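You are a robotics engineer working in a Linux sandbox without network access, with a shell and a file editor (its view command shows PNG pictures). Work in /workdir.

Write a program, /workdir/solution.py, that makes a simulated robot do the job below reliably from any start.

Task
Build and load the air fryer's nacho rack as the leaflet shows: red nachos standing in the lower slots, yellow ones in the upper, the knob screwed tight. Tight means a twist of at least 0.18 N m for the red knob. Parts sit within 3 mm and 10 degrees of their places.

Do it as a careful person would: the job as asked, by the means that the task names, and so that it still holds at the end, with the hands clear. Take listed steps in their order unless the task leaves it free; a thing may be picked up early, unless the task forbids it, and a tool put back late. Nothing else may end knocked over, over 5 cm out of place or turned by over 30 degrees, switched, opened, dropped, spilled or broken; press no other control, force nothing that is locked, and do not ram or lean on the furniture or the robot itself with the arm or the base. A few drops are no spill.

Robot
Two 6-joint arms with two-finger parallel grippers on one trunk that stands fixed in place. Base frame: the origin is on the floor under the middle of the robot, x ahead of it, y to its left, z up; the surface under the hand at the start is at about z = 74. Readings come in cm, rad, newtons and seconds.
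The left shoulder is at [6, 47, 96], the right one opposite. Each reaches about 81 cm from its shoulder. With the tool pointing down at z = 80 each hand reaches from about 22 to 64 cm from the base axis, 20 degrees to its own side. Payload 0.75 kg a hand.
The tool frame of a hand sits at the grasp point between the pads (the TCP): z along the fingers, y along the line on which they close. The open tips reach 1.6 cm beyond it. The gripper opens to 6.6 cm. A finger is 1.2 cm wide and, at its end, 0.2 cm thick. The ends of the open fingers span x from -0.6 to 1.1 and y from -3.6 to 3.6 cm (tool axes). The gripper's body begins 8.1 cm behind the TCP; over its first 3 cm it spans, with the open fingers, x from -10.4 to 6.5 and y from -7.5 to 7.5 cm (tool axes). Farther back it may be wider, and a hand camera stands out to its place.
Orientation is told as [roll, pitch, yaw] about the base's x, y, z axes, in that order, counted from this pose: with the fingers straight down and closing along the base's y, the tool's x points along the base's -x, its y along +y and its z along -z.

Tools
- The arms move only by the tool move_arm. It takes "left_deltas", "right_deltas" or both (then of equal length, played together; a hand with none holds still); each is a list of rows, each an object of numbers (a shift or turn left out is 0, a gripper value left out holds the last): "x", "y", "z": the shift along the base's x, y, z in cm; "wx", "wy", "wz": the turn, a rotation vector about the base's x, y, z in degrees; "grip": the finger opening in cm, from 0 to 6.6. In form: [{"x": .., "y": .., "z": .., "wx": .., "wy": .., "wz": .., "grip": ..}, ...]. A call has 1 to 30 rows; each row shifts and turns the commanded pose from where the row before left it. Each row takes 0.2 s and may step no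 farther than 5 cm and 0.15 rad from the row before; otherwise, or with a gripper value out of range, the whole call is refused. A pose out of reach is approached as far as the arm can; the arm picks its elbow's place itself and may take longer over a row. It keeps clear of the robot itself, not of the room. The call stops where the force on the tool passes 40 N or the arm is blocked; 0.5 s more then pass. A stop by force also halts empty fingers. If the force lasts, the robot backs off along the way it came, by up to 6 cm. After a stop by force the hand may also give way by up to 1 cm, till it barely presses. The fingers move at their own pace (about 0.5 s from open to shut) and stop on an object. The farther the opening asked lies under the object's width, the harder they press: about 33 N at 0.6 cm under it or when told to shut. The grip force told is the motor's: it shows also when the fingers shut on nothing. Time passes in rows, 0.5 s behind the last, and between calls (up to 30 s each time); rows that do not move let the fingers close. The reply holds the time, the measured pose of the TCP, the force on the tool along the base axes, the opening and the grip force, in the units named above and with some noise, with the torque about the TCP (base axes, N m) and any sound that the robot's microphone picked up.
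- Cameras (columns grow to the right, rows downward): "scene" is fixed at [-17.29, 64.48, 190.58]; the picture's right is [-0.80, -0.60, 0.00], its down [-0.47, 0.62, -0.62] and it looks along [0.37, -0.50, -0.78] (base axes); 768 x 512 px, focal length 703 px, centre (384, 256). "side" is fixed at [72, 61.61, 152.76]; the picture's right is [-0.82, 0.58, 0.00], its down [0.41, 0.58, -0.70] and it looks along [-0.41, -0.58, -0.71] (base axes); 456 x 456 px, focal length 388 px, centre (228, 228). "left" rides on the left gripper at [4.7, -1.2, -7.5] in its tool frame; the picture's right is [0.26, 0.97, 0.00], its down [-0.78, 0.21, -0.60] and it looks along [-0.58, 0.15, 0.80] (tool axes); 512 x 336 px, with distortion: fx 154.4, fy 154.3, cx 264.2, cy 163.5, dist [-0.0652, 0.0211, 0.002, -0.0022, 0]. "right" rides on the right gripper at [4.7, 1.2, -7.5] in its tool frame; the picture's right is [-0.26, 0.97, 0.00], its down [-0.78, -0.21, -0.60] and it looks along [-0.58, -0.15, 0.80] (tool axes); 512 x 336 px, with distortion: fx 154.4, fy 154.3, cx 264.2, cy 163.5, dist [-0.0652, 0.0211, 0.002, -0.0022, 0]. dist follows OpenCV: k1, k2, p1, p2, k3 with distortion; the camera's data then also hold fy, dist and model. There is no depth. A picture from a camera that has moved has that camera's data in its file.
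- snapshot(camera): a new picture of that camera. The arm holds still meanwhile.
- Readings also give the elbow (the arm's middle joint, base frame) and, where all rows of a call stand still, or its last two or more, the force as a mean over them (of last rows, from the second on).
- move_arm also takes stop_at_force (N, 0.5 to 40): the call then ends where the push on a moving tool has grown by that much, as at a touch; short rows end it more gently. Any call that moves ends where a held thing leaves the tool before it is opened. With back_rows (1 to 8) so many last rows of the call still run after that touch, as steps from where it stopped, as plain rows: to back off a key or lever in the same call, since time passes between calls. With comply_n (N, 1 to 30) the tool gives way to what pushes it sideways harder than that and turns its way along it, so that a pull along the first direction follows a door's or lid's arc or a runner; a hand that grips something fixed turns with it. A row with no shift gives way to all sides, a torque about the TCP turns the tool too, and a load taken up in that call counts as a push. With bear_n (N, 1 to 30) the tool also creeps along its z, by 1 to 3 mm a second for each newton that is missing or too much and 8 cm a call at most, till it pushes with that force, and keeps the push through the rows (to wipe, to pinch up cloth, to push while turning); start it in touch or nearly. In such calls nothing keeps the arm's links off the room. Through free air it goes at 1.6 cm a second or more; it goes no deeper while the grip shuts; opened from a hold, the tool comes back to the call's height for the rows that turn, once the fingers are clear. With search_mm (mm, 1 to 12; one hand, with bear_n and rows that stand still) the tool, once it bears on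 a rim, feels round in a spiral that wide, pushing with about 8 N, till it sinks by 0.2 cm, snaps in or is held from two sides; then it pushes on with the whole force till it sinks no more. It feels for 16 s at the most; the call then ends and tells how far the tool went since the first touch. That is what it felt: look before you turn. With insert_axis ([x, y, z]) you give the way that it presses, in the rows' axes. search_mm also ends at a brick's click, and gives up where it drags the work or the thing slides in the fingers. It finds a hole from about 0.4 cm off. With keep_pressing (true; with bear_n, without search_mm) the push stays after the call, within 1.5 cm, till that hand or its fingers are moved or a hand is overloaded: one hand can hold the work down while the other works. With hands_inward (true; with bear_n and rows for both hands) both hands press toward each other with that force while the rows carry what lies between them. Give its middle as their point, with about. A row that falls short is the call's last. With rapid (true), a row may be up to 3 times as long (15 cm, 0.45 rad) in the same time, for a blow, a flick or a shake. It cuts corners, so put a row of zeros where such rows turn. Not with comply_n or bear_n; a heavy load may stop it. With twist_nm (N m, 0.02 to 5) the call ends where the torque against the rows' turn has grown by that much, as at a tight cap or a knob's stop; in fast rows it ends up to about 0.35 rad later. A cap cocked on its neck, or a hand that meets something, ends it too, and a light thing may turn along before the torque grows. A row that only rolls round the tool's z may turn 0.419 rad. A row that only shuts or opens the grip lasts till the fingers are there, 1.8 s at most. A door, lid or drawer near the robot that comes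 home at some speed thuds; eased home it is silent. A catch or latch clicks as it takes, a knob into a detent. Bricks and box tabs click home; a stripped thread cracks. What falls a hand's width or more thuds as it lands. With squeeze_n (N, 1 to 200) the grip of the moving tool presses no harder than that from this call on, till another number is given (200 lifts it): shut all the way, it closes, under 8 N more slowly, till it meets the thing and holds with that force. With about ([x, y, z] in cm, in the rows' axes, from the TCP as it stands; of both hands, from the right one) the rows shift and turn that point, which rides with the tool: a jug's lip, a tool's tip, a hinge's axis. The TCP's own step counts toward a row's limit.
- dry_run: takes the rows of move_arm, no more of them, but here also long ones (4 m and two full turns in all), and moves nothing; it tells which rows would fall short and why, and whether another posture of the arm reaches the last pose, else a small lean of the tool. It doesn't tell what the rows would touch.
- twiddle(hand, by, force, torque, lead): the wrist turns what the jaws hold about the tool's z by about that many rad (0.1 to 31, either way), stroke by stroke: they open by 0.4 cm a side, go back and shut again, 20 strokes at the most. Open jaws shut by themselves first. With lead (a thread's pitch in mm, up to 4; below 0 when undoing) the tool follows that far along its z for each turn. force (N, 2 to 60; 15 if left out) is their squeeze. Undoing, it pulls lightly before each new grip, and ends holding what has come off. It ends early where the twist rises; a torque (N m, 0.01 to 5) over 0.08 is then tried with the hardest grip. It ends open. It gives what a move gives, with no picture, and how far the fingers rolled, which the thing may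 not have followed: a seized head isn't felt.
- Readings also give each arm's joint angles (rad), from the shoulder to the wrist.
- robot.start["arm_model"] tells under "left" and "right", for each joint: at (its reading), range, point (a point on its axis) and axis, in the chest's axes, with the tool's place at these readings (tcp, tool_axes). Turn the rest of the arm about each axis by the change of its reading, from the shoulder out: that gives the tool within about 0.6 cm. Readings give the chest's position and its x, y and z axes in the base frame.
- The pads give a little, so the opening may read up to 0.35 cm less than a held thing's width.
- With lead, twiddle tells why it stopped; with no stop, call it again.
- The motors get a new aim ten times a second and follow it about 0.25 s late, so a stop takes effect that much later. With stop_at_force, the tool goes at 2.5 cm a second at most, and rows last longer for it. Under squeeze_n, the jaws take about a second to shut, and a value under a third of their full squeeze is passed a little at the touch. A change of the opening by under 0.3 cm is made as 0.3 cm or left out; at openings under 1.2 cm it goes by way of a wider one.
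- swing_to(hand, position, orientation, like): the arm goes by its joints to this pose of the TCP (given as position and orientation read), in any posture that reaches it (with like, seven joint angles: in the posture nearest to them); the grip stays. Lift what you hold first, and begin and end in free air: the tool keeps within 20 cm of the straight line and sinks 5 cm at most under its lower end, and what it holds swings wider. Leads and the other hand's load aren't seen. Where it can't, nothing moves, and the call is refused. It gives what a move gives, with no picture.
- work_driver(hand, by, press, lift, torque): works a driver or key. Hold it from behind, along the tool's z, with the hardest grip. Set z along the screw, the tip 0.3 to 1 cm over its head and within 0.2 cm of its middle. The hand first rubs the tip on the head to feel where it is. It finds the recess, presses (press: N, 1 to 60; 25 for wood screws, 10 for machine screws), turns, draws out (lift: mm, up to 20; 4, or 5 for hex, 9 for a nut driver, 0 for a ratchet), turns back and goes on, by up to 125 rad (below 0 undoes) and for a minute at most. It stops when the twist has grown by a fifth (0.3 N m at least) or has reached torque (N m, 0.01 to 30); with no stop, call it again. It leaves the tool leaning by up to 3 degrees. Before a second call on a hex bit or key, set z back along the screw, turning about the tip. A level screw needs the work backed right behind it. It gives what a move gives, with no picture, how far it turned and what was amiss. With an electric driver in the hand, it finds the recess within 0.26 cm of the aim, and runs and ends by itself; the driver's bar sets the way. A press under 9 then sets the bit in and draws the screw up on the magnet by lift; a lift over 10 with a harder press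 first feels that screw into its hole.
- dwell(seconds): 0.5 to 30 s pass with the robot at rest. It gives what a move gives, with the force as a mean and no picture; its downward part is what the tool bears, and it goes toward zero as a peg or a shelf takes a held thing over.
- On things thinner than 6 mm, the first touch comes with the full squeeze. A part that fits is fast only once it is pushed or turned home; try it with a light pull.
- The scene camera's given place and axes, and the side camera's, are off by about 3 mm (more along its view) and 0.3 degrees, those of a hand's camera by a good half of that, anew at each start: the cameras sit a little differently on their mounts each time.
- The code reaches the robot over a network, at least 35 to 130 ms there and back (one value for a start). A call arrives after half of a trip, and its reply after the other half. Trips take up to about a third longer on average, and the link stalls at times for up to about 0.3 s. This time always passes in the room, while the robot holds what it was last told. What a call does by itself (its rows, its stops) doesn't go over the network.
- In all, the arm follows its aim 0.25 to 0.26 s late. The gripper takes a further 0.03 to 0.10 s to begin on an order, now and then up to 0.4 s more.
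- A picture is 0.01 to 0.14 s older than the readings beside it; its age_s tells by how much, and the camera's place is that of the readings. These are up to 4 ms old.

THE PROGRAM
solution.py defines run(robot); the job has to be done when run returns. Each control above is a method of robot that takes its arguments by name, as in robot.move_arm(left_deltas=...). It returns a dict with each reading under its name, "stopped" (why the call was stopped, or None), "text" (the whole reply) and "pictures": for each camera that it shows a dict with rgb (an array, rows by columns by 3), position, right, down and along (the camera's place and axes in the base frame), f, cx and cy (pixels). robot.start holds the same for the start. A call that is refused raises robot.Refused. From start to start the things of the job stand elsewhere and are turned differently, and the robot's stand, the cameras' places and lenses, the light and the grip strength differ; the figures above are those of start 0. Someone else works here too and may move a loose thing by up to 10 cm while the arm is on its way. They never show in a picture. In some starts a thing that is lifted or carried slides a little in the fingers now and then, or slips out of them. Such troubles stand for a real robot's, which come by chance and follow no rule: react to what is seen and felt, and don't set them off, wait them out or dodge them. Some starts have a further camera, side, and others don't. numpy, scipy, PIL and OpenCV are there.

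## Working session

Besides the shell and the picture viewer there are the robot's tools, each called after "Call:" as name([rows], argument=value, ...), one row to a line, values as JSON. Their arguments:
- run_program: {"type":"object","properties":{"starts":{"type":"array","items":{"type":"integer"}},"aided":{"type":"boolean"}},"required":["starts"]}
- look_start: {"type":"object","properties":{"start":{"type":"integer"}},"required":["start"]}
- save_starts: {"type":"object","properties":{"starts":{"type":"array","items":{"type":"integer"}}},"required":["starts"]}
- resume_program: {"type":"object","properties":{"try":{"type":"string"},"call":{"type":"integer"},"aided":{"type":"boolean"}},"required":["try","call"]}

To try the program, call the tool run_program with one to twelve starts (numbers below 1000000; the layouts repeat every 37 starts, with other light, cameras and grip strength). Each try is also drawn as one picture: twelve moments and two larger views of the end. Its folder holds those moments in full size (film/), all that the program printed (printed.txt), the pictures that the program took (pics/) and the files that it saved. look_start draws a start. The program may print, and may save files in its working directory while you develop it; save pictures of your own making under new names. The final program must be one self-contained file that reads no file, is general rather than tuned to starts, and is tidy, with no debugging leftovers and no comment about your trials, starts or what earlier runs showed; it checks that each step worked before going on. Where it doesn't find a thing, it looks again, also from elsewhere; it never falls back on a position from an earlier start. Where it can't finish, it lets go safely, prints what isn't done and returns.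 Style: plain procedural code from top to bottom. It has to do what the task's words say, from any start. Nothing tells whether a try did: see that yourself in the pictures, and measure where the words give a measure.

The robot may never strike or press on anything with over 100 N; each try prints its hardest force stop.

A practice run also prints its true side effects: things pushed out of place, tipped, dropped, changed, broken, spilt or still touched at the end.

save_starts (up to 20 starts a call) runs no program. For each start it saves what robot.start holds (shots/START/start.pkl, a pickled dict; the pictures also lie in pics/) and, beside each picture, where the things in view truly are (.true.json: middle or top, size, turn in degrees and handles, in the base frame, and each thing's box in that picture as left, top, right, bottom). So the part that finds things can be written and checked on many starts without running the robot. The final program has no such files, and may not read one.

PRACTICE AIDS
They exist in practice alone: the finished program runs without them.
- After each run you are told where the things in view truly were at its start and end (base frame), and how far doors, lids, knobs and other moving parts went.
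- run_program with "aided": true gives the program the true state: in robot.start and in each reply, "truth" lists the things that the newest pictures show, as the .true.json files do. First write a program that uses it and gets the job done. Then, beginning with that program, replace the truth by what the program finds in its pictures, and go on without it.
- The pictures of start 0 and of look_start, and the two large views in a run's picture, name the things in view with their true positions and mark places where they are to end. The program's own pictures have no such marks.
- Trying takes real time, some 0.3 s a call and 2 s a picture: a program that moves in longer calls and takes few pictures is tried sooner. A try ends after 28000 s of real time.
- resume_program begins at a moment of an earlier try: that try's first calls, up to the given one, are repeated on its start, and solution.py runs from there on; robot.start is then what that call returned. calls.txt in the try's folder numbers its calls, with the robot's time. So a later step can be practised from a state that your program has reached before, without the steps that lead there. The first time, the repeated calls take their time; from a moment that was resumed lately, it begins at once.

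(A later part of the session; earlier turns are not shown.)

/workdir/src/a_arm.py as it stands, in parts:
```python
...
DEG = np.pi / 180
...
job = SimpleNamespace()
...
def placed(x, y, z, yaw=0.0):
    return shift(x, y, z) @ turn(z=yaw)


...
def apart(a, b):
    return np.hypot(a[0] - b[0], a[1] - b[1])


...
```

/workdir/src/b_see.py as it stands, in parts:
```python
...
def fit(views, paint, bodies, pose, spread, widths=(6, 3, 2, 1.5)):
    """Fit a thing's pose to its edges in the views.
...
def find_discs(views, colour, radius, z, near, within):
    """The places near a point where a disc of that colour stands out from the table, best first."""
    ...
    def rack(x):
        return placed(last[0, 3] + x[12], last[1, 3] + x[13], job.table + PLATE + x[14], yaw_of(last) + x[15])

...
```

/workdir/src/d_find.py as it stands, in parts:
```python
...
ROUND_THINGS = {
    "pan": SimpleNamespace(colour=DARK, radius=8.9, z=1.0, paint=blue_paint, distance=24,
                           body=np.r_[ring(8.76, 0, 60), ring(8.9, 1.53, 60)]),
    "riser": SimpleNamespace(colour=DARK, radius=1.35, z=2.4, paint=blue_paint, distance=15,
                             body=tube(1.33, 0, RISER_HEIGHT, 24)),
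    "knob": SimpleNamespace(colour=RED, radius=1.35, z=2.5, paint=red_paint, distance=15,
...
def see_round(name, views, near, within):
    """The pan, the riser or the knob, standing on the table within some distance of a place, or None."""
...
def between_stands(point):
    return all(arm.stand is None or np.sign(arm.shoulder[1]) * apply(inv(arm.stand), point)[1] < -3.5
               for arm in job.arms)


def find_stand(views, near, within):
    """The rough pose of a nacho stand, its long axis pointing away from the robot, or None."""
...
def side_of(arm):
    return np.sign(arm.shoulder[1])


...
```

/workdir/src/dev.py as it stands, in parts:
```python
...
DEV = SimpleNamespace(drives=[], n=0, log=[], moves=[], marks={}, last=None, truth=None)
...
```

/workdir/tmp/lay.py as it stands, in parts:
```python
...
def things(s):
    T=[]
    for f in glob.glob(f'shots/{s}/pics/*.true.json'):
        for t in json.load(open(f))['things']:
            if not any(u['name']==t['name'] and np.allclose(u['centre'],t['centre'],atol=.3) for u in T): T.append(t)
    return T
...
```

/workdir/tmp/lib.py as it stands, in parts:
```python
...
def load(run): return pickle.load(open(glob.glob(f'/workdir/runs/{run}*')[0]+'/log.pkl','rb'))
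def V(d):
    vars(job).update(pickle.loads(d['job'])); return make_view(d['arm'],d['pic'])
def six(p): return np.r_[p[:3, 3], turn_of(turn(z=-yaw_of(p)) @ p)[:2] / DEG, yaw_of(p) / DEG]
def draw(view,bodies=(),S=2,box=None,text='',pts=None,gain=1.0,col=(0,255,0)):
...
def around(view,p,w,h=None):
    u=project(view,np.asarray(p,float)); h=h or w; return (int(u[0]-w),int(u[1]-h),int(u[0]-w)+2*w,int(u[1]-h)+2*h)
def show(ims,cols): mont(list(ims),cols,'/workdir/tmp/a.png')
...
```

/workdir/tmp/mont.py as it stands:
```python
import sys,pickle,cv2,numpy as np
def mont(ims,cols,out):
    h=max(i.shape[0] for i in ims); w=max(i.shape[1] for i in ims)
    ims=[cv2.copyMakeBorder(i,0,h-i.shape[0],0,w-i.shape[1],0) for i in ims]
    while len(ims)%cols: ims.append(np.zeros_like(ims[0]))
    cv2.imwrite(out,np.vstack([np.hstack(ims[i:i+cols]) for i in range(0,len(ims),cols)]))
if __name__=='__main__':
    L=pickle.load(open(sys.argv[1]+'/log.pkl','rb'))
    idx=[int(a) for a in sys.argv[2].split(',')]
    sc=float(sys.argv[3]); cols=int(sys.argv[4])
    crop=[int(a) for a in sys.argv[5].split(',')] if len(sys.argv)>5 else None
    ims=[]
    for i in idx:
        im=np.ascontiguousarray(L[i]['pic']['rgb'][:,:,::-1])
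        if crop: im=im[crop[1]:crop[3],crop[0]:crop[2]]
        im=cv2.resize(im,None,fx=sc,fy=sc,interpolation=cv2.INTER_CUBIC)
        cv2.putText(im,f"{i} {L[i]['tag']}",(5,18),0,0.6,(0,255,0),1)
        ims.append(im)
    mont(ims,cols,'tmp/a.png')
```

```bash
cd /workdir && cat src/d_find.py src/dev.py tmp/lib.py tmp/e2.py
```

```text
# ---------------------------------------------------------------- finding the things

def tube(radius, low, high, count=40):
    return np.r_[ring(radius, low, count), ring(radius, high, count)]


def box(length, width, low, high):
    return np.array([(a * length / 2, b * width / 2, z) for a in (-1, 1) for b in (-1, 1) for z in (low, high)])


def blue_paint(view):
    return view.rgb[..., 2]


def wood_paint(view):
    return view.rgb[..., 2] - view.rgb[..., 0]


def red_paint(view):
    return 2 * view.rgb[..., 1] - view.rgb[..., 0] - view.rgb[..., 2]


def yellow_paint(view):
    return -red_paint(view)


PAINTS = {"red": red_paint, "yellow": yellow_paint}
BOSS, SHOULDER, TIP = 0.75, 8.55, 10.1
RACK_HEIGHT, RISER_HEIGHT, KNOB_HEIGHT = 2.1, 3.57, 3.06
ROUND_THINGS = {
    "pan": SimpleNamespace(colour=DARK, radius=8.9, z=1.0, paint=blue_paint, distance=24,
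                           body=np.r_[ring(8.76, 0, 60), ring(8.9, 1.53, 60)]),
    "riser": SimpleNamespace(colour=DARK, radius=1.35, z=2.4, paint=blue_paint, distance=15,
                             body=tube(1.33, 0, RISER_HEIGHT, 24)),
    "knob": SimpleNamespace(colour=RED, radius=1.35, z=2.5, paint=red_paint, distance=15,
                            body=tube(1.4, 1.75, KNOB_HEIGHT, 8) @ turn(z=22.5 * DEG)[:3, :3]),
}
BOARD = box(25.0, 7.17, 0, 1.17)
NACHO_HEIGHT = 4.5
NACHO = np.array([(x + 0.35 * np.cos(a), y, z + 0.35 * np.sin(a)) for x, z in ((-2.23, 0.35), (2.23, 0.35), (0, 4.15))
                  for a in np.arange(12) * np.pi / 6 for y in (-0.15, 0.15)])
NACHO_BACK = np.array([(side * 2.25 * t, 0, 4.4 - 3.6 * t) for side in (-1, 1) for t in np.linspace(0, 0.6, 6)])
STAND_SLOTS = [placed((k - 3.5) * 3.1, 0, 1.2, np.pi / 2) for k in range(8)]


def see_round(name, views, near, within):
    """The pan, the riser or the knob, standing on the table within some distance of a place, or None."""
    thing, best = ROUND_THINGS[name], (0.6, None)
    for middle in find_discs(views, thing.colour, thing.radius, job.table + thing.z, near, within):
        if not between_stands(middle):
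            continue
        for yaw in (0, 22.5 * DEG) if name == "knob" else (0,):
            guess = placed(middle[0], middle[1], job.table, yaw)
            spread = (1, 1, 0.05, 0.002, 0.002, 0.3 if name == "knob" else 1e-4)
            pose, share, count = fit(views, thing.paint, [thing.body], guess, spread)
            if VERBOSE: print('  see', name, six(pose), share, count) #DEV
            if share > best[0] and count >= 8:
                best = share, pose
    return best[1]


def between_stands(point):
    return all(arm.stand is None or np.sign(arm.shoulder[1]) * apply(inv(arm.stand), point)[1] < -3.5
               for arm in job.arms)


def find_stand(views, near, within):
    """The rough pose of a nacho stand, its long axis pointing away from the robot, or None."""
    points, kinds = top_view(views, near, within + 15, job.table + 1.5)
    reds = cv2.blur((kinds == RED).astype(np.float32), (25, 25)) > 0.004
    cells, best = grid((0, 0), 15, CELL, 0), (0.45, None)
    for yaw in np.arange(-88, 90, 4) * DEG:
        local = abs(apply(turn(z=-yaw), cells))
        score = stand_out(kinds, [WOOD, RED], np.maximum(local[..., 0] - 12.5, local[..., 1] - 3.7))
        score *= (apart(points.T, near).T <= within) * (0.7 + 0.3 * reds)
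        if score.max() > best[0]:
            best = score.max(), placed(*points[np.unravel_index(score.argmax(), score.shape)][:2], job.table, yaw)
    return best[1]


def nacho_colour(view, pose):
    """'red' or 'yellow' for a nacho that stands at the pose, else None."""
    values = sample(view, red_paint(view), apply(pose, NACHO_BACK)[None])
    if np.isfinite(values).sum() < 4:
        return None
    value = np.nanmedian(values)
    if VERBOSE: print('  chroma', value) #DEV
    return "red" if value < -22 else "yellow" if value > 14 else None


def floor_plan(views, near):
    """For each cell of the table: how far it is from the table's edge, and from things that are no parts of the job."""
    points, kinds = top_view(views, near, 70, job.table)
    blue = cv2.morphologyEx((kinds == BLUE).astype(np.uint8), cv2.MORPH_OPEN, np.ones((3, 3)))
    _, parts, stats, _ = cv2.connectedComponentsWithStats(blue)
    large = np.isin(parts, 1 + np.flatnonzero(stats[1:, cv2.CC_STAT_AREA] > 0.1 * stats[1:, cv2.CC_STAT_AREA].max()))
    table = np.zeros_like(blue)
    cv2.fillConvexPoly(table, cv2.convexHull(cv2.findNonZero(large.astype(np.uint8))), 1)
    taken = (table > 0) & (blue == 0)
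    for x, y, radius, top in obstacles():
        taken &= apart(points.T, (x, y)).T > radius + 2.5
    taken = cv2.morphologyEx(taken.astype(np.uint8), cv2.MORPH_OPEN, np.ones((7, 7)))
    edge, room = (CELL * cv2.distanceTransform(m, cv2.DIST_L2, cv2.DIST_MASK_PRECISE) for m in (table, 1 - taken))
    inside = edge > 2
    return SimpleNamespace(points=points[inside], edge=edge[inside], room=room[inside])


def obstacles(without=()):
    """The parts of the job as upright cylinders: x, y, radius and the height of the top."""
    found = []
    if job.pan is not None and "pan" not in without:
        found += [(*job.pan[:2, 3], 9.0, job.table + job.height), (*job.pan[:2, 3], 2.0, job.table + 11.8)]
    for name in ("riser", "knob"):
        if job.loose[name] is not None and name not in without:
            found.append((*job.loose[name][:2, 3], 1.5, job.table + RISER_HEIGHT))
    for arm in job.arms:
        if arm.rack is not None and arm.side + " rack" not in without:
            found.append((*arm.rack[:2, 3], 8.5, job.table + RACK_HEIGHT))
        if arm.stand is not None and arm.side + " stand" not in without:
            found += [(*(arm.stand @ slot)[:2, 3], 3.8, job.table + 5.7) for slot in STAND_SLOTS]
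    return found


def side_of(arm):
    return np.sign(arm.shoulder[1])


def park(arm):
    """Raise the hand and take it back to its own side."""
    home = tool_at(arm.shoulder + 30 * heading(-10 * DEG * side_of(arm)) + (0, 0, job.table + 24 - arm.shoulder[2]), 0)
    if apart(where(arm)[:3, 3], home[:3, 3]) > 3:
        travel(arm, home)


def travel(arm, pose, clear=15.0, **options):
    """Go up, across at a safe height over the table, and down to the pose."""
    stops = []
    for end in (where(arm), pose):
        high = shift(z=max(job.table + clear - end[2, 3], 0)) @ end
        while not reaches(arm, high) and high[2, 3] > end[2, 3] + 0.1:
            high = shift(*-0.3 * heading(bearing(arm.shoulder, high[:3, 3]))) @ high
        stops.append(high)
    return glide(arm, *stops, pose, **options)


def look_over(arm, middle, aside=0.0):
    """Pictures from high up that together show the table round a point."""
    views = []
    for ahead in (-15, 2, 19):
        travel(arm, vantage(arm, np.r_[middle[0] + ahead, middle[1] + aside, job.table], 36, 0.0))
        views.append(look(arm))
    return views


def survey():
    """Calibrate both arms on their racks, find all the parts and map the table."""
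    views = []
    for arm in job.arms:
        home = arm.shoulder + 45 * heading(-33 * DEG * side_of(arm))
        seen = [make_view(arm, job.robot.start["pictures"][arm.side])]
        for aside in (0, -10, 10, None):
            places = find_discs(seen, GREY, 8.4, job.table + 0.5, home, 24)
            arm.rack = calibrate(arm, shift(*places[0])) if places else None
            if arm.rack is not None or aside is None:
                break
            seen = look_over(arm, home, aside)
        need(arm.rack is not None, "the %s rack was not found" % arm.side)
        views += look_over(arm, arm.rack[:3, 3])
        park(arm)
    middle = (job.arms[0].rack[:3, 3] + job.arms[1].rack[:3, 3]) / 2
    for aside in (-12, 12, None):
        for arm in job.arms:
            if arm.stand is None:
                arm.stand = find_stand(views, arm.rack[:3, 3] + (5, 18 * side_of(arm), 0), 22)
        if job.pan is None:
            job.pan = see_round("pan", views, middle, 40)
        for name in job.loose:
            if job.loose[name] is None:
                job.loose[name] = see_round(name, views, middle, 45)
        missing = [pose is None for pose in (job.pan, *job.loose.values(), *(arm.stand for arm in job.arms))]
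        if not any(missing) or aside is None:
            break
        views = []
        for arm in job.arms:
            views += look_over(arm, arm.rack[:3, 3] + (4, 0, 0), aside * side_of(arm))
            park(arm)
    need(not any(missing), "not all parts were found")
    job.floor = floor_plan(views, middle)


class Unfinished(Exception):
    pass


def need(condition, message):
    if not condition:
        raise Unfinished(message)


def begin(robot):
    job.robot, job.table = robot, 74.0
    job.arms = [new_arm(side, robot.start) for side in ("left", "right")]
    job.pan, job.height, job.loose = None, 1.6, {"riser": None, "knob": None}
    for arm in job.arms:
        arm.rack = arm.stand = None
    take(robot.start)


# ---- development wrapper (never part of the final program)
import pickle, base64, zlib, time
np.set_printoptions(precision=2, suppress=True, linewidth=160)
VERBOSE = False
DEV = SimpleNamespace(drives=[], n=0, log=[], moves=[], marks={}, last=None, truth=None)
class Spy:
    def __init__(s, robot): s._r = robot; s.Refused = robot.Refused; s.start = robot.start
    def __getattr__(s, name):
        f = getattr(s._r, name)
        def call(**kw):
            out = f(**kw); DEV.n += 1
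            if name == 'snapshot':
                DEV.truth = out.get('truth')
                import sys
                fr = sys._getframe(1); tag = []
                while fr and len(tag) < 4: tag.append(fr.f_code.co_name); fr = fr.f_back
                arm = [a for a in job.arms if a.side == kw['camera']]
                DEV.log.append(dict(n=DEV.n, cam=kw['camera'], pic=dict(out['pictures'][kw['camera']]), truth=out.get('truth'), tag='<'.join(tag[1:]),
                                    arm=pickle.loads(pickle.dumps(arm[0])) if arm else None, job=pickle.dumps({k: v for k, v in vars(job).items() if k not in ('robot', 'floor')})))
            else:
                DEV.last = out
                DEV.moves.append((DEV.n, name, kw, {k: v for k, v in out.items() if k not in ('pictures', 'truth')}))
            return out
        return call
def mark(name):
    DEV.marks[name] = (DEV.n, base64.b64encode(zlib.compress(pickle.dumps({k: v for k, v in vars(job).items() if k != 'robot'}))).decode())
    print('MARK', name, DEV.n, 't', DEV.last and DEV.last['clock'])
def restore(robot, n, blob):
    vars(job).update(pickle.loads(zlib.decompress(base64.b64decode(blob)))); job.robot = robot; DEV.n = n
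def dump():
    pickle.dump(DEV.log, open('log.pkl', 'wb')); pickle.dump(DEV.moves, open('mov.pkl', 'wb')); pickle.dump(DEV.marks, open('marks.pkl', 'wb'))
    pickle.dump(DEV.drives, open('drives.pkl', 'wb'))
    if hasattr(DEV, 'extra'): pickle.dump(DEV.extra, open('extra.pkl', 'wb'))
def err(arm, pose):
    e = gap(pose, where(arm)); return np.r_[e[:3] * 10, e[3:] / DEG].round(1)
def six(p): return np.r_[p[:3, 3], turn_of(turn(z=-yaw_of(p)) @ p)[:2] / DEG, yaw_of(p) / DEG]
def run(robot):
    try: experiment(Spy(robot))
    finally: dump()
import sys,glob,pickle,json; sys.path.insert(0,'/workdir/tmp')
for _f in sorted(glob.glob('/workdir/src/[a-z]_*.py')): exec(compile(open(_f).read(),_f,'exec'))
from mont import mont
np.set_printoptions(precision=2,suppress=True,linewidth=160)
job.table=74.0; VERBOSE=False
def load(run): return pickle.load(open(glob.glob(f'/workdir/runs/{run}*')[0]+'/log.pkl','rb'))
def V(d):
    vars(job).update(pickle.loads(d['job'])); return make_view(d['arm'],d['pic'])
def six(p): return np.r_[p[:3, 3], turn_of(turn(z=-yaw_of(p)) @ p)[:2] / DEG, yaw_of(p) / DEG]
def draw(view,bodies=(),S=2,box=None,text='',pts=None,gain=1.0,col=(0,255,0)):
    x0,y0,x1,y1=box if box is not None else (0,0,view.rgb.shape[1],view.rgb.shape[0])
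    M=np.float32([[S,0,(.5-x0)*S-.5],[0,S,(.5-y0)*S-.5]])
    im=cv2.warpAffine(np.clip(view.rgb[...,::-1]*gain,0,255).astype(np.uint8),M,(int((x1-x0)*S),int((y1-y0)*S)),flags=cv2.INTER_CUBIC)
    P=[outline(view,b,2.0)[0] for b in bodies]+([np.asarray(pts)] if pts is not None else [])
    for p in P:
        for q in (project(view,p)-(x0,y0)+.5)*S-.5:
            if abs(q).max()<5000: cv2.circle(im,(int(round(q[0])),int(round(q[1]))),1 if S>3 else 0,col,-1)
    cv2.putText(im,text,(3,12),0,.45,(0,255,255)); return im
def around(view,p,w,h=None):
    u=project(view,np.asarray(p,float)); h=h or w; return (int(u[0]-w),int(u[1]-h),int(u[0]-w)+2*w,int(u[1]-h)+2*h)
def show(ims,cols): mont(list(ims),cols,'/workdir/tmp/a.png')
def start_arms(s):
    st=pickle.load(open(f'/workdir/shots/{s}/start.pkl','rb')); job.arms=[new_arm(h,st) for h in ('left','right')]; take(st); return st
def fitdims(views,paint,make,x0,widths=(6,4,3,2,1.5,1.5)):
    x=np.array(x0,float); ims=[np.where(v.clear,gaussian_filter(paint(v),.6),np.nan) for v in views]
    for w in widths:
        E=[find_edges(v,im,make(x),w) for v,im in zip(views,ims)]
        def res(x):
            o=[]
            for v,(P,px,n,_) in zip(views,E):
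                if not len(px): continue
                best=np.full(len(px),1e9)
                for b in make(x):
                    C=project(v,outline(v,b,0.5)[0]).astype(np.float32)
                    d=np.array([cv2.pointPolygonTest(C,(float(a),float(c)),True) for a,c in px]); best=np.where(abs(d)<abs(best),d,best)
                o.append(best)
            return np.concatenate(o)
        r=least_squares(res,x,loss='cauchy',f_scale=w/4,diff_step=None,x_scale=1,jac=lambda x:np.array([(res(x+e*.01)-res(x-e*.01))/.02 for e in np.eye(len(x))]).T,max_nfev=8); x=r.x
    return x,np.median(abs(r.fun))
PAL=np.array([(0,0,0),(255,130,40),(60,140,200),(0,0,255),(70,70,70),(220,220,220)],np.uint8)
def topim(views,mid,half=50,z=75,S=2): return cv2.resize(PAL[top_view(views,mid,half,z)[1][::-1,::-1]],None,fx=S,fy=S,interpolation=0)
def experiment(robot):
    begin(robot); survey(); mark('survey')
    print('pan', six(job.pan), 'riser', six(job.loose['riser']), 'knob', six(job.loose['knob']))
    for arm in job.arms: print(arm.side, six(arm.rack), six(arm.stand), arm.offsets * 1000, gap(arm.mount, arm.lens)[:3])
```

```bash
cd /workdir && cat tmp/lay.py && python3 tmp/lay.py; ls runs; cat tmp/mont.py
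```

```text
import json,glob,pickle,numpy as np
def things(s):
    T=[]
    for f in glob.glob(f'shots/{s}/pics/*.true.json'):
        for t in json.load(open(f))['things']:
            if not any(u['name']==t['name'] and np.allclose(u['centre'],t['centre'],atol=.3) for u in T): T.append(t)
    return T
SH={'L':np.array([6,47]),'R':np.array([6,-47])}
if __name__=='__main__':
  for s in range(37):
    T=things(s); st=pickle.load(open(f'shots/{s}/start.pkl','rb'))
    g=lambda n:[t for t in T if n in t['name']]
    d=lambda t,h:np.linalg.norm(np.array(t['centre'][:2])-SH[h])
    pan=g('pan')[0]; R=sorted(g('rack'),key=lambda t:-t['centre'][1]); ri=g('riser')
    N=g('nacho'); NL=[t for t in N if t['centre'][1]>pan['centre'][1]]; NR=[t for t in N if t['centre'][1]<pan['centre'][1]]
    f=lambda t:'(%3.0f,%3.0f)'%tuple(t['centre'][:2])
    rng=lambda N:'x%2.0f-%2.0f y%3.0f'%(min(t['centre'][0] for t in N),max(t['centre'][0] for t in N),np.mean([t['centre'][1] for t in N])) if N else '-'
    print('%2d'%s,'z',pan['foot_top_z'][0],'pan',f(pan),'%2.0f %2.0f'%(d(pan,'L'),d(pan,'R')),'rk',*[f(t)+'%2.0f'%d(t,'L' if t['centre'][1]>pan['centre'][1] else 'R') for t in R],'ris',*[f(t)+'%2.0f %2.0f'%(d(t,'L'),d(t,'R')) for t in ri],'|',rng(NL),'|',rng(NR),np.round(st['chest position'],1),'side' in st['pictures'])
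 0 z 74.0 pan ( 47, -3) 65 60 rk ( 45, 18)49 ( 46,-25)46 ris ( 30,-22)73 34 | x28-50 y 36 | x40-59 y-41 [-0. -0. 96.] True
 1 z 74.0 pan ( 47, -3) 65 60 rk ( 38, 16)44 ( 38,-23)40 ris ( 57, 20)58 84 | x39-60 y 35 | x36-55 y-39 [ 0.  0. 96.] True
 2 z 74.0 pan ( 47, -8) 69 57 rk ( 41, 16)46 ( 40,-28)39 ris ( 32,-10)63 45 | x41-63 y 32 | x34-52 y-46 [-0. -0. 96.] True
 3 z 74.0 pan ( 44,  1) 60 61 rk ( 59, 21)59 ( 51,-19)53 ris ( 31, -4)57 49 | x44-66 y 36 | x43-61 y-34 [-0.  0. 96.] True
 4 z 74.0 pan ( 42, 12) 50 69 rk ( 36, 32)33 ( 33, -8)47 ris ( 56,  3)66 71 | x30-51 y 49 | x41-59 y-24 [ 0. -0. 96.] True
 5 z 74.0 pan ( 47,  2) 61 64 rk ( 38, 24)39 ( 36,-17)42 ris ( 56, 18)58 82 | x35-56 y 42 | x38-57 y-34 [-0.  0. 96.] True
 6 z 74.0 pan ( 57,  2) 68 71 rk ( 50, 23)50 ( 48,-18)51 ris ( 66, 15)68 86 | x52-73 y 39 | x40-59 y-35 [-0. -0. 96.] True
 7 z 74.0 pan ( 52,  2) 64 67 rk ( 42, 22)44 ( 44,-17)49 ris ( 67,-13)86 70 | x35-56 y 39 | x35-54 y-34 [ 0.  0. 96.] True
 8 z 74.0 pan ( 47, -3) 65 60 rk ( 37, 18)42 ( 45,-23)46 ris ( 59, 18)61 84 | x33-55 y 35 | x41-59 y-41 [-0. -0. 96.] True
 9 z 74.0 pan ( 52,  2) 64 67 rk ( 42, 23)43 ( 46,-19)48 ris ( 60, 17)62 84 | x43-64 y 41 | x38-57 y-37 [-0.  0. 96.] True
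10 z 74.0 pan ( 52,  2) 64 67 rk ( 42, 23)43 ( 42,-18)46 ris ( 33,  6)49 59 | x44-65 y 41 | x39-57 y-34 [-0. -0. 96.] True
11 z 74.0 pan ( 47, -3) 65 60 rk ( 38, 16)44 ( 40,-23)42 ris ( 54, 12)60 76 | x35-56 y 34 | x36-54 y-41 [ 0.  0. 96.] True
12 z 74.0 pan ( 52, -8) 72 60 rk ( 44, 12)52 ( 42,-28)41 ris ( 35, -9)63 48 | x34-55 y 30 | x42-61 y-45 [-0.  0. 96.] True
13 z 74.0 pan ( 57,  7) 65 74 rk ( 48, 27)46 ( 55,-15)59 ris ( 64, 21)63 89 | x41-63 y 47 | x45-64 y-31 [-0. -0. 96.] True
14 z 74.0 pan ( 57, -3) 71 67 rk ( 48, 18)51 ( 48,-23)48 ris ( 40, -6)63 53 | x44-65 y 37 | x48-66 y-41 [ 0. -0. 96.] True
15 z 74.0 pan ( 49, -8) 70 59 rk ( 51, 13)57 ( 46,-28)45 ris ( 30, 10)44 62 | x31-52 y 30 | x38-57 y-46 [-0. -0. 96.] True
16 z 74.0 pan ( 62,  7) 69 78 rk ( 53, 28)51 ( 53,-13)58 ris ( 50,  2)62 66 | x54-75 y 45 | x50-68 y-30 [-0.  0. 96.] True
17 z 74.0 pan ( 52, -8) 72 60 rk ( 43, 11)51 ( 44,-27)43 ris ( 32, 25)34 77 | x38-59 y 30 | x38-57 y-45 [-0.  0. 96.] True
18 z 74.0 pan ( 47, -3) 65 60 rk ( 35, 17)42 ( 38,-23)40 ris ( 30, -9)61 45 | x41-62 y 36 | x38-57 y-40 [ 0. -0. 96.] True
19 z 74.0 pan ( 52,  7) 61 71 rk ( 45, 27)44 ( 43,-13)51 ris ( 40, 10)50 66 | x33-55 y 45 | x45-64 y-31 [ 0. -0. 96.] True
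20 z 74.0 pan ( 57, -4) 72 67 rk ( 45, 19)48 ( 47,-23)47 ris ( 64, 21)63 89 | x47-69 y 37 | x49-68 y-41 [-0. -0. 96.] True
21 z 74.0 pan ( 52, -3) 68 64 rk ( 57, 18)58 ( 50,-26)49 ris ( 34,-18)71 40 | x38-59 y 35 | x42-60 y-41 [-0. -0. 96.] True
22 z 74.0 pan ( 47,  7) 57 68 rk ( 36, 27)36 ( 38,-12)47 ris ( 34,  4)51 58 | x28-49 y 45 | x38-57 y-31 [ 0.  0. 96.] True
23 z 74.0 pan ( 47,  7) 57 68 rk ( 42, 29)40 ( 47,-14)53 ris ( 33,  4)50 58 | x36-58 y 46 | x35-54 y-29 [-0.  0. 96.] True
24 z 74.0 pan ( 57, -3) 71 67 rk ( 49, 18)52 ( 45,-23)46 ris ( 44, -4)64 57 | x43-64 y 36 | x48-67 y-40 [-0.  0. 96.] True
25 z 74.0 pan ( 47,  7) 57 68 rk ( 37, 30)36 ( 38,-12)47 ris ( 63,  3)72 76 | x33-55 y 47 | x41-60 y-28 [ 0.  0. 96.] True
26 z 74.0 pan ( 57,  2) 68 71 rk ( 46, 22)47 ( 46,-18)49 ris ( 41,  3)56 61 | x40-61 y 41 | x47-66 y-34 [-0. -0. 96.] True
27 z 74.0 pan ( 52, -8) 72 60 rk ( 49, 15)53 ( 49,-30)47 ris ( 64, -7)80 71 | x44-66 y 32 | x51-70 y-47 [ 0. -0. 96.] True
28 z 74.0 pan ( 47,  7) 57 68 rk ( 39, 28)38 ( 38,-13)46 ris ( 61,  3)71 74 | x42-63 y 46 | x35-54 y-30 [-0.  0. 96.] True
29 z 74.0 pan ( 47, -3) 65 60 rk ( 37, 17)43 ( 38,-22)41 ris ( 62,  1)72 74 | x36-58 y 36 | x37-56 y-38 [-0. -0. 96.] True
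30 z 74.0 pan ( 47,  7) 57 68 rk ( 38, 27)38 ( 37,-12)47 ris ( 32,  6)49 59 | x37-59 y 47 | x32-51 y-30 [ 0. -0. 96.] True
31 z 74.0 pan ( 56, -8) 74 64 rk ( 44, 12)51 ( 48,-28)46 ris ( 42,-11)68 51 | x48-69 y 28 | x48-67 y-43 [ 0. -0. 96.] True
32 z 74.0 pan ( 48, -8) 69 58 rk ( 45, 13)52 ( 40,-27)39 ris ( 31, 14)42 66 | x34-55 y 32 | x34-53 y-44 [-0.  0. 96.] True
33 z 74.0 pan ( 47, -3) 65 60 rk ( 39, 19)43 ( 38,-23)40 ris ( 35, -3)58 52 | x33-55 y 36 | x37-56 y-39 [ 0. -0. 96.] True
34 z 74.0 pan ( 52,  7) 61 71 rk ( 42, 28)41 ( 45,-13)52 ris ( 60, 27)58 92 | x42-63 y 46 | x37-55 y-30 [-0. -0. 96.] True
35 z 74.0 pan ( 47, -8) 69 57 rk ( 38, 12)47 ( 38,-29)36 ris ( 35, -7)61 49 | x32-53 y 29 | x37-55 y-47 [ 0.  0. 96.] True
36 z 74.0 pan ( 57, -3) 71 67 rk ( 46, 17)50 ( 50,-23)50 ris ( 59, 11)64 79 | x42-64 y 34 | x43-61 y-40 [-0. -0. 96.] True
003_start2
004_start0
005_start0
006_start24
007_start0
008_start0
008_start3
009_start5
010_start0
011_start16
011_start20
011_start53
012_start16
012_start20
013_start0
014_start0
014_start16
014_start4
import sys,pickle,cv2,numpy as np
def mont(ims,cols,out):
    h=max(i.shape[0] for i in ims); w=max(i.shape[1] for i in ims)
    ims=[cv2.copyMakeBorder(i,0,h-i.shape[0],0,w-i.shape[1],0) for i in ims]
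    while len(ims)%cols: ims.append(np.zeros_like(ims[0]))
    cv2.imwrite(out,np.vstack([np.hstack(ims[i:i+cols]) for i in range(0,len(ims),cols)]))
if __name__=='__main__':
    L=pickle.load(open(sys.argv[1]+'/log.pkl','rb'))
    idx=[int(a) for a in sys.argv[2].split(',')]
    sc=float(sys.argv[3]); cols=int(sys.argv[4])
    crop=[int(a) for a in sys.argv[5].split(',')] if len(sys.argv)>5 else None
    ims=[]
    for i in idx:
        im=np.ascontiguousarray(L[i]['pic']['rgb'][:,:,::-1])
        if crop: im=im[crop[1]:crop[3],crop[0]:crop[2]]
        im=cv2.resize(im,None,fx=sc,fy=sc,interpolation=cv2.INTER_CUBIC)
        cv2.putText(im,f"{i} {L[i]['tag']}",(5,18),0,0.6,(0,255,0),1)
        ims.append(im)
    mont(ims,cols,'tmp/a.png')
```

View /workdir/start0/pics/000_scene.png

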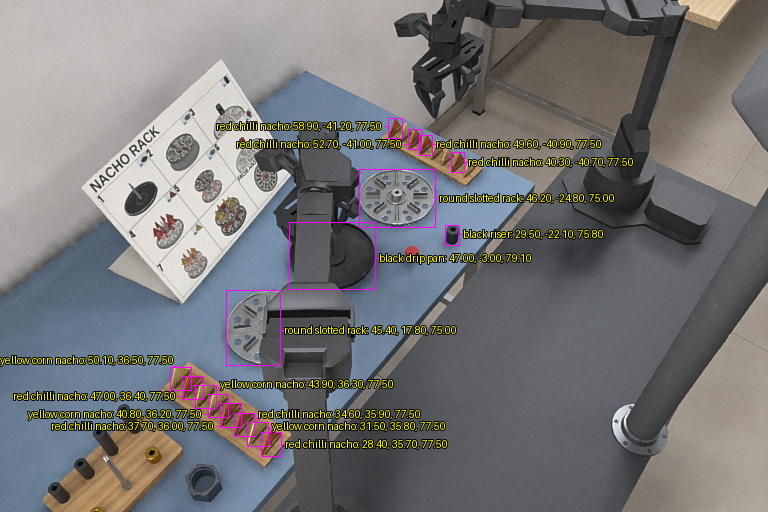

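View /workdir/tmp/a.png

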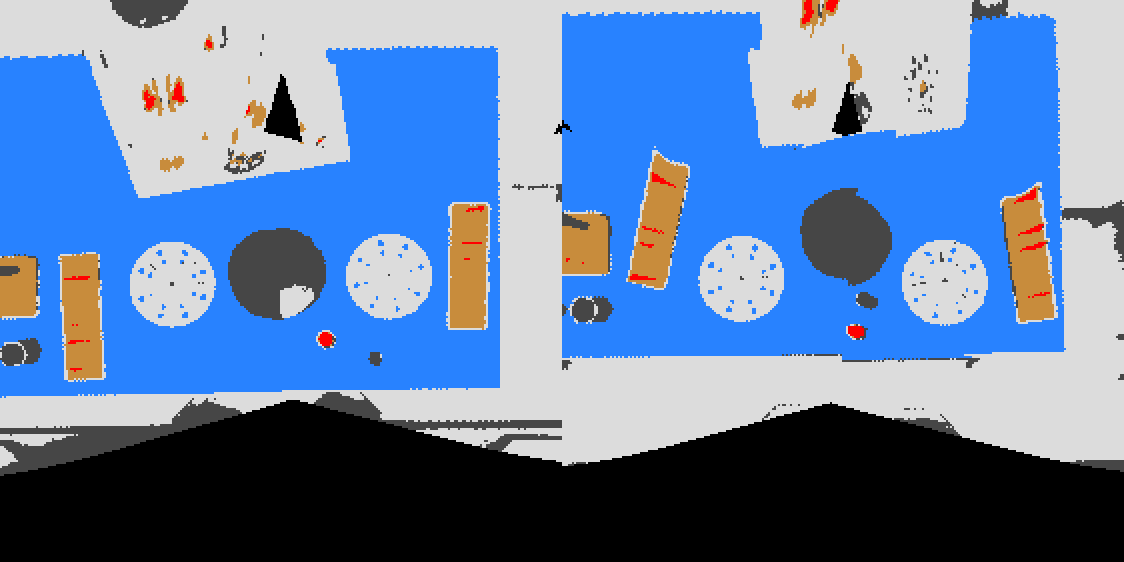

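```bash
cd /workdir && python3 - <<'E'
s=open('src/d_find.py').read()
a=s.index('def see_round'); b=s.index('def between_stands')
s=s[:a]+'''def see_round(name, views, near, within):
    """The pan, the riser or the knob, standing on the table within some distance of a place, or None."""
    thing, best = ROUND_THINGS[name], (0.6, None)
    spread = (1, 1, 0.05, 0.002, 0.002, 0.3 if name == "knob" else 1e-4)
    for view in views:
        for middle in find_discs([view], thing.colour, thing.radius, job.table + thing.z, near, within):
            if not between_stands(middle) or (name == "riser" and apart(middle, job.pan[:3, 3]) < 8):
                continue
            for yaw in (0, 22.5 * DEG) if name == "knob" else (0,):
                guess = placed(middle[0], middle[1], job.table, yaw)
                pose, share, count = fit([view], thing.paint, [thing.body], guess, spread)
                if VERBOSE: print('  see', name, six(pose), share, count) #DEV
                merit = share * min(1, count / (8 * thing.radius)) - 0.004 * apart(middle, view.pose[:3, 3])
                if merit > best[0]:
                    best = merit, pose
    return best[1]


'''+s[b:]
s=s.replace('''            if job.loose[name] is None:
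                job.loose''','''            if job.pan is not None and job.loose[name] is None:
                job.loose''')
open('src/d_find.py','w').write(s)
E
cat > tmp/t9.py <<'E'
exec(open('/workdir/tmp/lib.py').read())
VERBOSE=True
for r in ('014_start0','014_start16','014_start4'):
    L=load(r); ds=[d for d in L if 'look_over' in d['tag']][:6]
    views=[V(d) for d in ds]; vars(job).update(pickle.loads(L[-1]['job']))
    mid=(job.arms[0].rack[:3,3]+job.arms[1].rack[:3,3])/2
    for arm in job.arms: arm.stand=find_stand(views, arm.rack[:3, 3] + (5, 18 * side_of(arm), 0), 22)
    job.pan=see_round('pan',views,mid,40); print(r,six(job.pan))
    for n in job.loose: job.loose[n]=see_round(n,views,mid,45); print(n,six(job.loose[n]))
E
python3 tmp/t9.py
```

```text
  see pan [47.03 -1.89 74.02 -0.01 -0.01 -0.  ] 0.8260869565217391 95
  see pan [57.34  3.17 74.   -0.   -0.   -0.  ] 0.0847457627118644 5
  see pan [51.08 -0.53 74.    0.    0.   -0.  ] 0.0 0
  see pan [44.99 -1.02 74.   -0.    0.   -0.  ] 0.025 1
  see pan [47.39 -2.82 74.02  0.01 -0.02 -0.  ] 0.8461538461538461 88
  see pan [58.01 -7.18 74.    0.   -0.   -0.  ] 0.044444444444444446 2
014_start0 [47.39 -2.82 74.02  0.01 -0.02 -0.  ]
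  see riser [ 29.86 -20.22  74.     0.    -0.     0.  ] 0.4166666666666667 20
  see riser [38.98  1.04 74.    0.   -0.   -0.  ] 0.2222222222222222 2
  see riser [39.28 -2.8  74.    0.   -0.   -0.  ] 0.16666666666666666 2
  see riser [20.91 12.51 74.   -0.    0.    0.  ] 0.16666666666666666 4
  see riser [41.32  3.14 74.    0.    0.   -0.  ] 0.10344827586206896 3
  see riser [46.18  5.6  74.    0.   -0.   -0.  ] 0.125 3
  see riser [49.73  5.55 74.   -0.    0.    0.  ] 0.09090909090909091 2
  see riser [51.95  5.21 74.    0.    0.   -0.  ] 0.2222222222222222 4
  see riser [54.32  1.96 74.   -0.    0.   -0.  ] 0.14285714285714285 5
  see riser [ 30.09 -21.92  74.    -0.    -0.    -0.  ] 1.0 19
  see riser [40.95 -6.57 74.   -0.    0.   -0.  ] 0.2857142857142857 2
  see riser [39.78 -3.08 74.   -0.   -0.   -0.  ] 0.13333333333333333 2
  see riser [ 22.76 -13.41  74.     0.     0.    -0.  ] 0.25 7
  see riser [ 49.17 -10.28  74.    -0.    -0.     0.  ] 0.08695652173913043 2
  see riser [ 45.65 -10.07  74.    -0.    -0.     0.  ] 0.16 4
riser [ 30.09 -21.92  74.    -0.    -0.    -0.  ]
  see knob [ 33.69 -11.77  74.     0.    -0.     7.21] 0.96 24
  see knob [ 33.68 -11.76  74.    -0.     0.    20.66] 0.92 23
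  see knob [ 33.85 -12.28  74.    -0.    -0.    -0.69] 0.7894736842105263 15
  see knob [ 33.81 -12.28  74.     0.    -0.    18.76] 0.8421052631578947 16
knob [ 33.69 -11.77  74.     0.    -0.     7.21]
  see pan [62.35  7.66 74.    0.01 -0.    0.  ] 0.8939393939393939 59
  see pan [62.51  7.67 74.   -0.01  0.01 -0.  ] 0.8947368421052632 51
  see pan [61.15  8.54 74.   -0.02  0.01  0.  ] 0.9206349206349206 58
  see pan [61.16  8.51 74.    0.01  0.01  0.  ] 0.8775510204081632 43
014_start16 [61.15  8.54 74.   -0.02  0.01  0.  ]
  see riser [49.16  3.99 74.    0.   -0.    0.  ] 0.4166666666666667 5
  see riser [ 56.91 -23.25  74.     0.    -0.     0.  ] 0.3125 5
  see riser [ 71.06 -18.58  74.    -0.     0.     0.  ] 0.0625 1
  see riser [49.93  3.49 74.    0.   -0.    0.  ] 0.4878048780487805 20
  see riser [66.05  3.23 74.   -0.   -0.    0.  ] 0.23255813953488372 10
  see riser [65.96 14.96 74.    0.    0.    0.  ] 0.06896551724137931 2
  see riser [68.24  5.73 74.   -0.   -0.   -0.  ] 0.17647058823529413 6
  see riser [69.04  9.85 74.   -0.   -0.   -0.  ] 0.10344827586206896 3
  see riser [48.83  3.45 74.    0.   -0.   -0.  ] 1.0 28
  see riser [58.93  0.92 74.    0.    0.    0.  ] 0.13333333333333333 2
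  see riser [55.21  3.94 74.   -0.    0.   -0.  ] 0.20833333333333334 5
  see riser [53.27  8.97 74.   -0.   -0.   -0.  ] 0.07407407407407407 2
  see riser [60.13  0.35 74.    0.    0.   -0.  ] 0.16129032258064516 5
  see riser [63.62  1.1  74.    0.    0.   -0.  ] 0.125 4
riser [48.83  3.45 74.    0.   -0.   -0.  ]
  see knob [43.92  4.74 74.    0.    0.    0.48] 0.9 18
  see knob [43.93  4.72 74.    0.    0.   18.99] 0.95 19
  see knob [42.77  5.47 74.    0.    0.   -7.7 ] 0.6875 11
  see knob [42.64  5.38 74.   -0.   -0.   21.25] 0.5882352941176471 10
  see knob [42.76  5.68 74.   -0.   -0.    1.81] 1.0 4
  see knob [42.7   5.22 74.    0.    0.   23.83] 1.0 7
knob [43.93  4.72 74.    0.    0.   18.99]
  see pan [22.8  16.04 74.    0.   -0.    0.  ] 0.022727272727272728 1
  see pan [40.75 13.14 74.   -0.    0.   -0.  ] 0.15789473684210525 6
  see pan [42.24 12.63 74.04 -0.05 -0.01 -0.  ] 0.9405940594059405 95
  see pan [11.2  -6.72 74.   -0.    0.    0.  ] 0.06666666666666667 7
  see pan [42.   12.43 74.   -0.   -0.   -0.  ] 0.8181818181818182 45
  see pan [42.05 12.5  73.99 -0.01  0.01  0.  ] 0.8842105263157894 84
014_start4 [42.24 12.63 74.04 -0.05 -0.01 -0.  ]
  see riser [39.55 20.26 74.   -0.    0.    0.  ] 0.3333333333333333 1
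  see riser [ 28.58 -14.39  74.     0.    -0.     0.  ] 0.16666666666666666 3
  see riser [ 28.65 -18.68  74.     0.     0.     0.  ] 0.1875 3
  see riser [19.59  6.01 74.   -0.   -0.   -0.  ] 0.11538461538461539 3
  see riser [ 44.15 -11.56  74.     0.    -0.     0.  ] 0.15384615384615385 2
  see riser [17.59 17.24 74.    0.    0.    0.  ] 0.4375 7
  see riser [35.4  17.58 74.    0.   -0.   -0.  ] 0.25 3
  see riser [ 44.51 -16.    74.     0.     0.     0.  ] 0.125 2
  see riser [17.54 20.99 74.    0.    0.   -0.  ] 0.2857142857142857 6
  see riser [55.34  5.33 74.    0.   -0.    0.  ] 0.25 4
  see riser [ 61.94 -13.26  74.     0.    -0.    -0.  ] 0.0625 1
  see riser [56.21  3.81 74.   -0.   -0.    0.  ] 0.7857142857142857 11
  see riser [40.81 20.13 74.    0.    0.    0.  ] 0.11538461538461539 3
  see riser [53.8   3.37 74.    0.    0.    0.  ] 0.4 6
  see riser [33.98 40.82 74.    0.   -0.   -0.  ] 0.3333333333333333 5
  see riser [56.22  3.8  74.    0.   -0.    0.  ] 0.8571428571428571 12
  see riser [18.13 -2.48 74.    0.   -0.    0.  ] 0.15 3
  see riser [18.16  1.01 74.    0.    0.   -0.  ] 0.14285714285714285 3
  see riser [49.75 39.08 74.    0.    0.   -0.  ] 0.08333333333333333 1
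  see riser [54.38  3.16 74.    0.    0.   -0.  ] 0.0 0
  see riser [ 17.42 -10.2   74.    -0.    -0.    -0.  ] 0.36363636363636365 4
  see riser [38.97  5.54 74.   -0.    0.   -0.  ] 0.21428571428571427 3
  see riser [36.11  7.79 74.   -0.    0.    0.  ] 0.18181818181818182 4
  see riser [62.34 35.97 74.   -0.   -0.    0.  ] 0.0625 1
  see riser [46.49  6.37 74.   -0.   -0.    0.  ] 0.12 3
riser [56.22  3.8  74.    0.   -0.    0.  ]
  see knob [ 46.27 -10.83  74.     0.     0.     1.17] 0.7272727272727273 8
  see knob [ 46.23 -10.81  74.     0.     0.    25.44] 0.6363636363636364 7
  see knob [ 46.36 -10.74  74.     0.    -0.     0.63] 0.7857142857142857 11
  see knob [ 46.33 -10.74  74.    -0.    -0.    20.93] 0.7142857142857143 10
  see knob [ 46.46 -10.65  74.    -0.    -0.     4.02] 0.9444444444444444 17
  see knob [ 46.47 -10.66  74.    -0.    -0.    32.51] 0.8333333333333334 15
knob [ 46.46 -10.65  74.    -0.    -0.     4.02]
```

```bash
cd /workdir && python3 - <<'E'
import sys; sys.path.insert(0,'tmp')
from lay import *
print([t for t in things(0) if 'pan' in t['name']][0]); print([t for t in things(0) if 'rack' in t['name']][0]); print([t for t in things(0) if 'nacho' in t['name']][0])
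for s in range(12):
    T=things(s); print(s,[(t['name'][6:10],{k:v for k,v in t.items() if 'turn' in k or 'yaw' in k}) for t in T if 'pan' in t['name'] or 'rack' in t['name']])
E
cat tmp/e1.py; python3 - <<'E'
import pickle
L=pickle.load(open('/workdir/runs/013_start0/log.pkl','rb'))
print([(i,d['cam'],d['tag'][:12]) for i,d in enumerate(L)])
E
```

```text
{'name': 'black drip pan', 'centre': [47.0, -3.0, 79.1], 'size': [18.0, 18.0, 10.1], 'yaw': -90.0, 'tilt': 0, 'foot_top_z': [74.0, 84.1], 'box': [130, 229, 200, 283]}
{'name': 'round slotted rack', 'centre': [45.4, 17.8, 75.0], 'size': [17.0, 16.9, 2.1], 'yaw': -90.0, 'tilt': 0, 'foot_top_z': [74.0, 76.1], 'box': [177, 278, 250, 342]}
{'name': 'red chilli nacho', 'centre': [28.4, 35.7, 77.5], 'size': [5.2, 0.3, 4.5], 'yaw': -88.0, 'tilt': 0, 'foot_top_z': [75.2, 79.7], 'box': [312, 313, 330, 332]}
0 [('drip', {'yaw': -90.0}), ('slot', {'yaw': -90.0}), ('slot', {'yaw': 82.0})]
1 [('drip', {'yaw': -90.0}), ('slot', {'yaw': -78.0}), ('slot', {'yaw': -80.0})]
2 [('drip', {'yaw': -90.0}), ('slot', {'yaw': -87.0}), ('slot', {'yaw': -75.0})]
3 [('drip', {'yaw': -90.0}), ('slot', {'yaw': 100.0}), ('slot', {'yaw': 85.0})]
4 [('drip', {'yaw': -90.0}), ('slot', {'yaw': -84.0}), ('slot', {'yaw': -92.0})]
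5 [('drip', {'yaw': -90.0}), ('slot', {'yaw': -84.0}), ('slot', {'yaw': -82.0})]
6 [('drip', {'yaw': -90.0}), ('slot', {'yaw': -85.0}), ('slot', {'yaw': -78.0})]
7 [('drip', {'yaw': -90.0}), ('slot', {'yaw': -76.0}), ('slot', {'yaw': -82.0})]
8 [('drip', {'yaw': -90.0}), ('slot', {'yaw': -93.0}), ('slot', {'yaw': -7.0})]
9 [('drip', {'yaw': -90.0}), ('slot', {'yaw': -83.0}), ('slot', {'yaw': -72.0})]
10 [('drip', {'yaw': -90.0}), ('slot', {'yaw': -75.0}), ('slot', {'yaw': -5.0})]
11 [('drip', {'yaw': -90.0}), ('slot', {'yaw': -78.0}), ('slot', {'yaw': -90.0})]
def experiment(robot):
    job.robot = robot; job.table = 74.0; st = robot.start
    job.arms = [new_arm(h, st) for h in ('left', 'right')]; take(st)
    T = st['truth']; T = T['things'] if isinstance(T, dict) else T
    for arm in job.arms:
        v = make_view(arm, st['pictures'][arm.side])
        c, score = find_disc(v, colours(v).grey, 8.4, 74.5, (44, np.sign(arm.shoulder[1]) * 22), 22)
        arm.rack = calibrate(arm, shift(*c)); print('rack', six(arm.rack), 'lens', six(inv(arm.mount) @ arm.lens))
        glide(arm, tool_at((32, arm.shoulder[1] * 0.8, 98), 0))
    mark('cal')
    rng = np.random.default_rng(0)
    for arm in job.arms:
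        for k in range(5):
            p = arm.shoulder + rng.choice([45, 56]) * heading(-np.sign(arm.shoulder[1]) * rng.uniform(0, 0.5)); p[2] = 90
            P = tool_at(p, bearing(arm.shoulder, p) + rng.uniform(-1.5, 1.5))
            glide(arm, P, rest=1); o = [err(arm, P)]; n = DEV.n; settle(arm, P); o.append(DEV.n - n); o.append(err(arm, P))
            P = shift(z=-2.5) @ P; glide(arm, P, speed=4, rest=1); print(*o, 'down', err(arm, P))
        glide(arm, tool_at((32, arm.shoulder[1] * 0.8, 98), 0))
    arm = job.arms[1]
    def views(p, L):
        for yaw, lean, d in L:
            glide(arm, vantage(arm, np.array(p, float), d, bearing(arm.shoulder, p) + yaw * DEG, lean * DEG), rest=1); look(arm)
    views((47, -3, 76), [(0, 0, 30)])
    pan = [t for t in (DEV.truth['things'] if isinstance(DEV.truth, dict) else DEV.truth) if 'pan' in t['name']][0]['centre']; print(pan)
    views((pan[0], pan[1], 76), [(0, 30, 24), (0, 50, 24), (25, 50, 20)])
    views((pan[0], pan[1], 83), [(0, 15, 13), (0, 55, 13), (-30, 55, 13)])
    glide(arm, shift(z=8) @ where(arm))
    views((34.8, -13.5, 75.5), [(0, 0, 20), (0, 0, 12), (-60, 35, 15), (-90, 45, 15)])
    glide(arm, shift(z=8) @ where(arm))
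    views((29.5, -22.1, 76), [(0, 0, 20), (0, 0, 12), (-30, 35, 15)])
    glide(arm, shift(z=8) @ where(arm))
    views((48, -40.9, 76), [(0, 0, 28), (80, 0, 20), (-95, 0, 20), (80, 0, 15), (0, 30, 17), (-40, 30, 17)])
    glide(arm, shift(z=8) @ where(arm))
[(0, 'left', 'calibrate<ex'), (1, 'left', 'calibrate<ex'), (2, 'left', 'calibrate<ex'), (3, 'left', 'calibrate<ex'), (4, 'left', 'calibrate<ex'), (5, 'left', 'calibrate<ex'), (6, 'left', 'calibrate<ex'), (7, 'left', 'calibrate<ex'), (8, 'left', 'calibrate<ex'), (9, 'right', 'calibrate<ex'), (10, 'right', 'calibrate<ex'), (11, 'right', 'calibrate<ex'), (12, 'right', 'calibrate<ex'), (13, 'right', 'calibrate<ex'), (14, 'right', 'calibrate<ex'), (15, 'right', 'calibrate<ex'), (16, 'right', 'calibrate<ex'), (17, 'right', 'calibrate<ex'), (18, 'right', 'views<experi'), (19, 'right', 'views<experi'), (20, 'right', 'views<experi'), (21, 'right', 'views<experi'), (22, 'right', 'views<experi'), (23, 'right', 'views<experi'), (24, 'right', 'views<experi'), (25, 'right', 'views<experi'), (26, 'right', 'views<experi'), (27, 'right', 'views<experi'), (28, 'right', 'views<experi'), (29, 'right', 'views<experi'), (30, 'right', 'views<experi'), (31, 'right', 'views<experi'), (32, 'right', 'views<experi'), (33, 'right', 'views<experi'), (34, 'right', 'views<experi'), (35, 'right', 'views<experi'), (36, 'right', 'views<experi'), (37, 'right', 'views<experi')]
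```

```bash
cd /workdir && cat > tmp/t10.py <<'E'
exec(open('/workdir/tmp/lib.py').read())
L=load('013_start0')
ims=[]
for i in (19,21,22,23,24):
    v=V(L[i]); T=L[i]['truth']; T=T['things'] if isinstance(T,dict) else T
    job.pan=None
    for a in job.arms: a.stand=None
    p=see_round('pan',[v],(47,-3),8)
    print(i, p is not None and six(p), v.pose[:3,3])
    c=(47.4,-2.8,80.5) if p is None else p[:3,3]+(0,0,7.5)
    ims.append(draw(v,S=4,box=around(v,c,28,55),text=str(i),gain=2.0))
show(ims,5)
E
python3 tmp/t10.py
```

```text
19 [47.4  -2.74 73.97 -0.03  0.02  0.  ] [ 34.74 -14.54  94.33]
21 False [ 40.23 -20.01  85.09]
22 False [41.67 -9.9  92.6 ]
23 False [ 38.81 -10.91  88.99]
24 False [35.17 -5.61 88.22]
```

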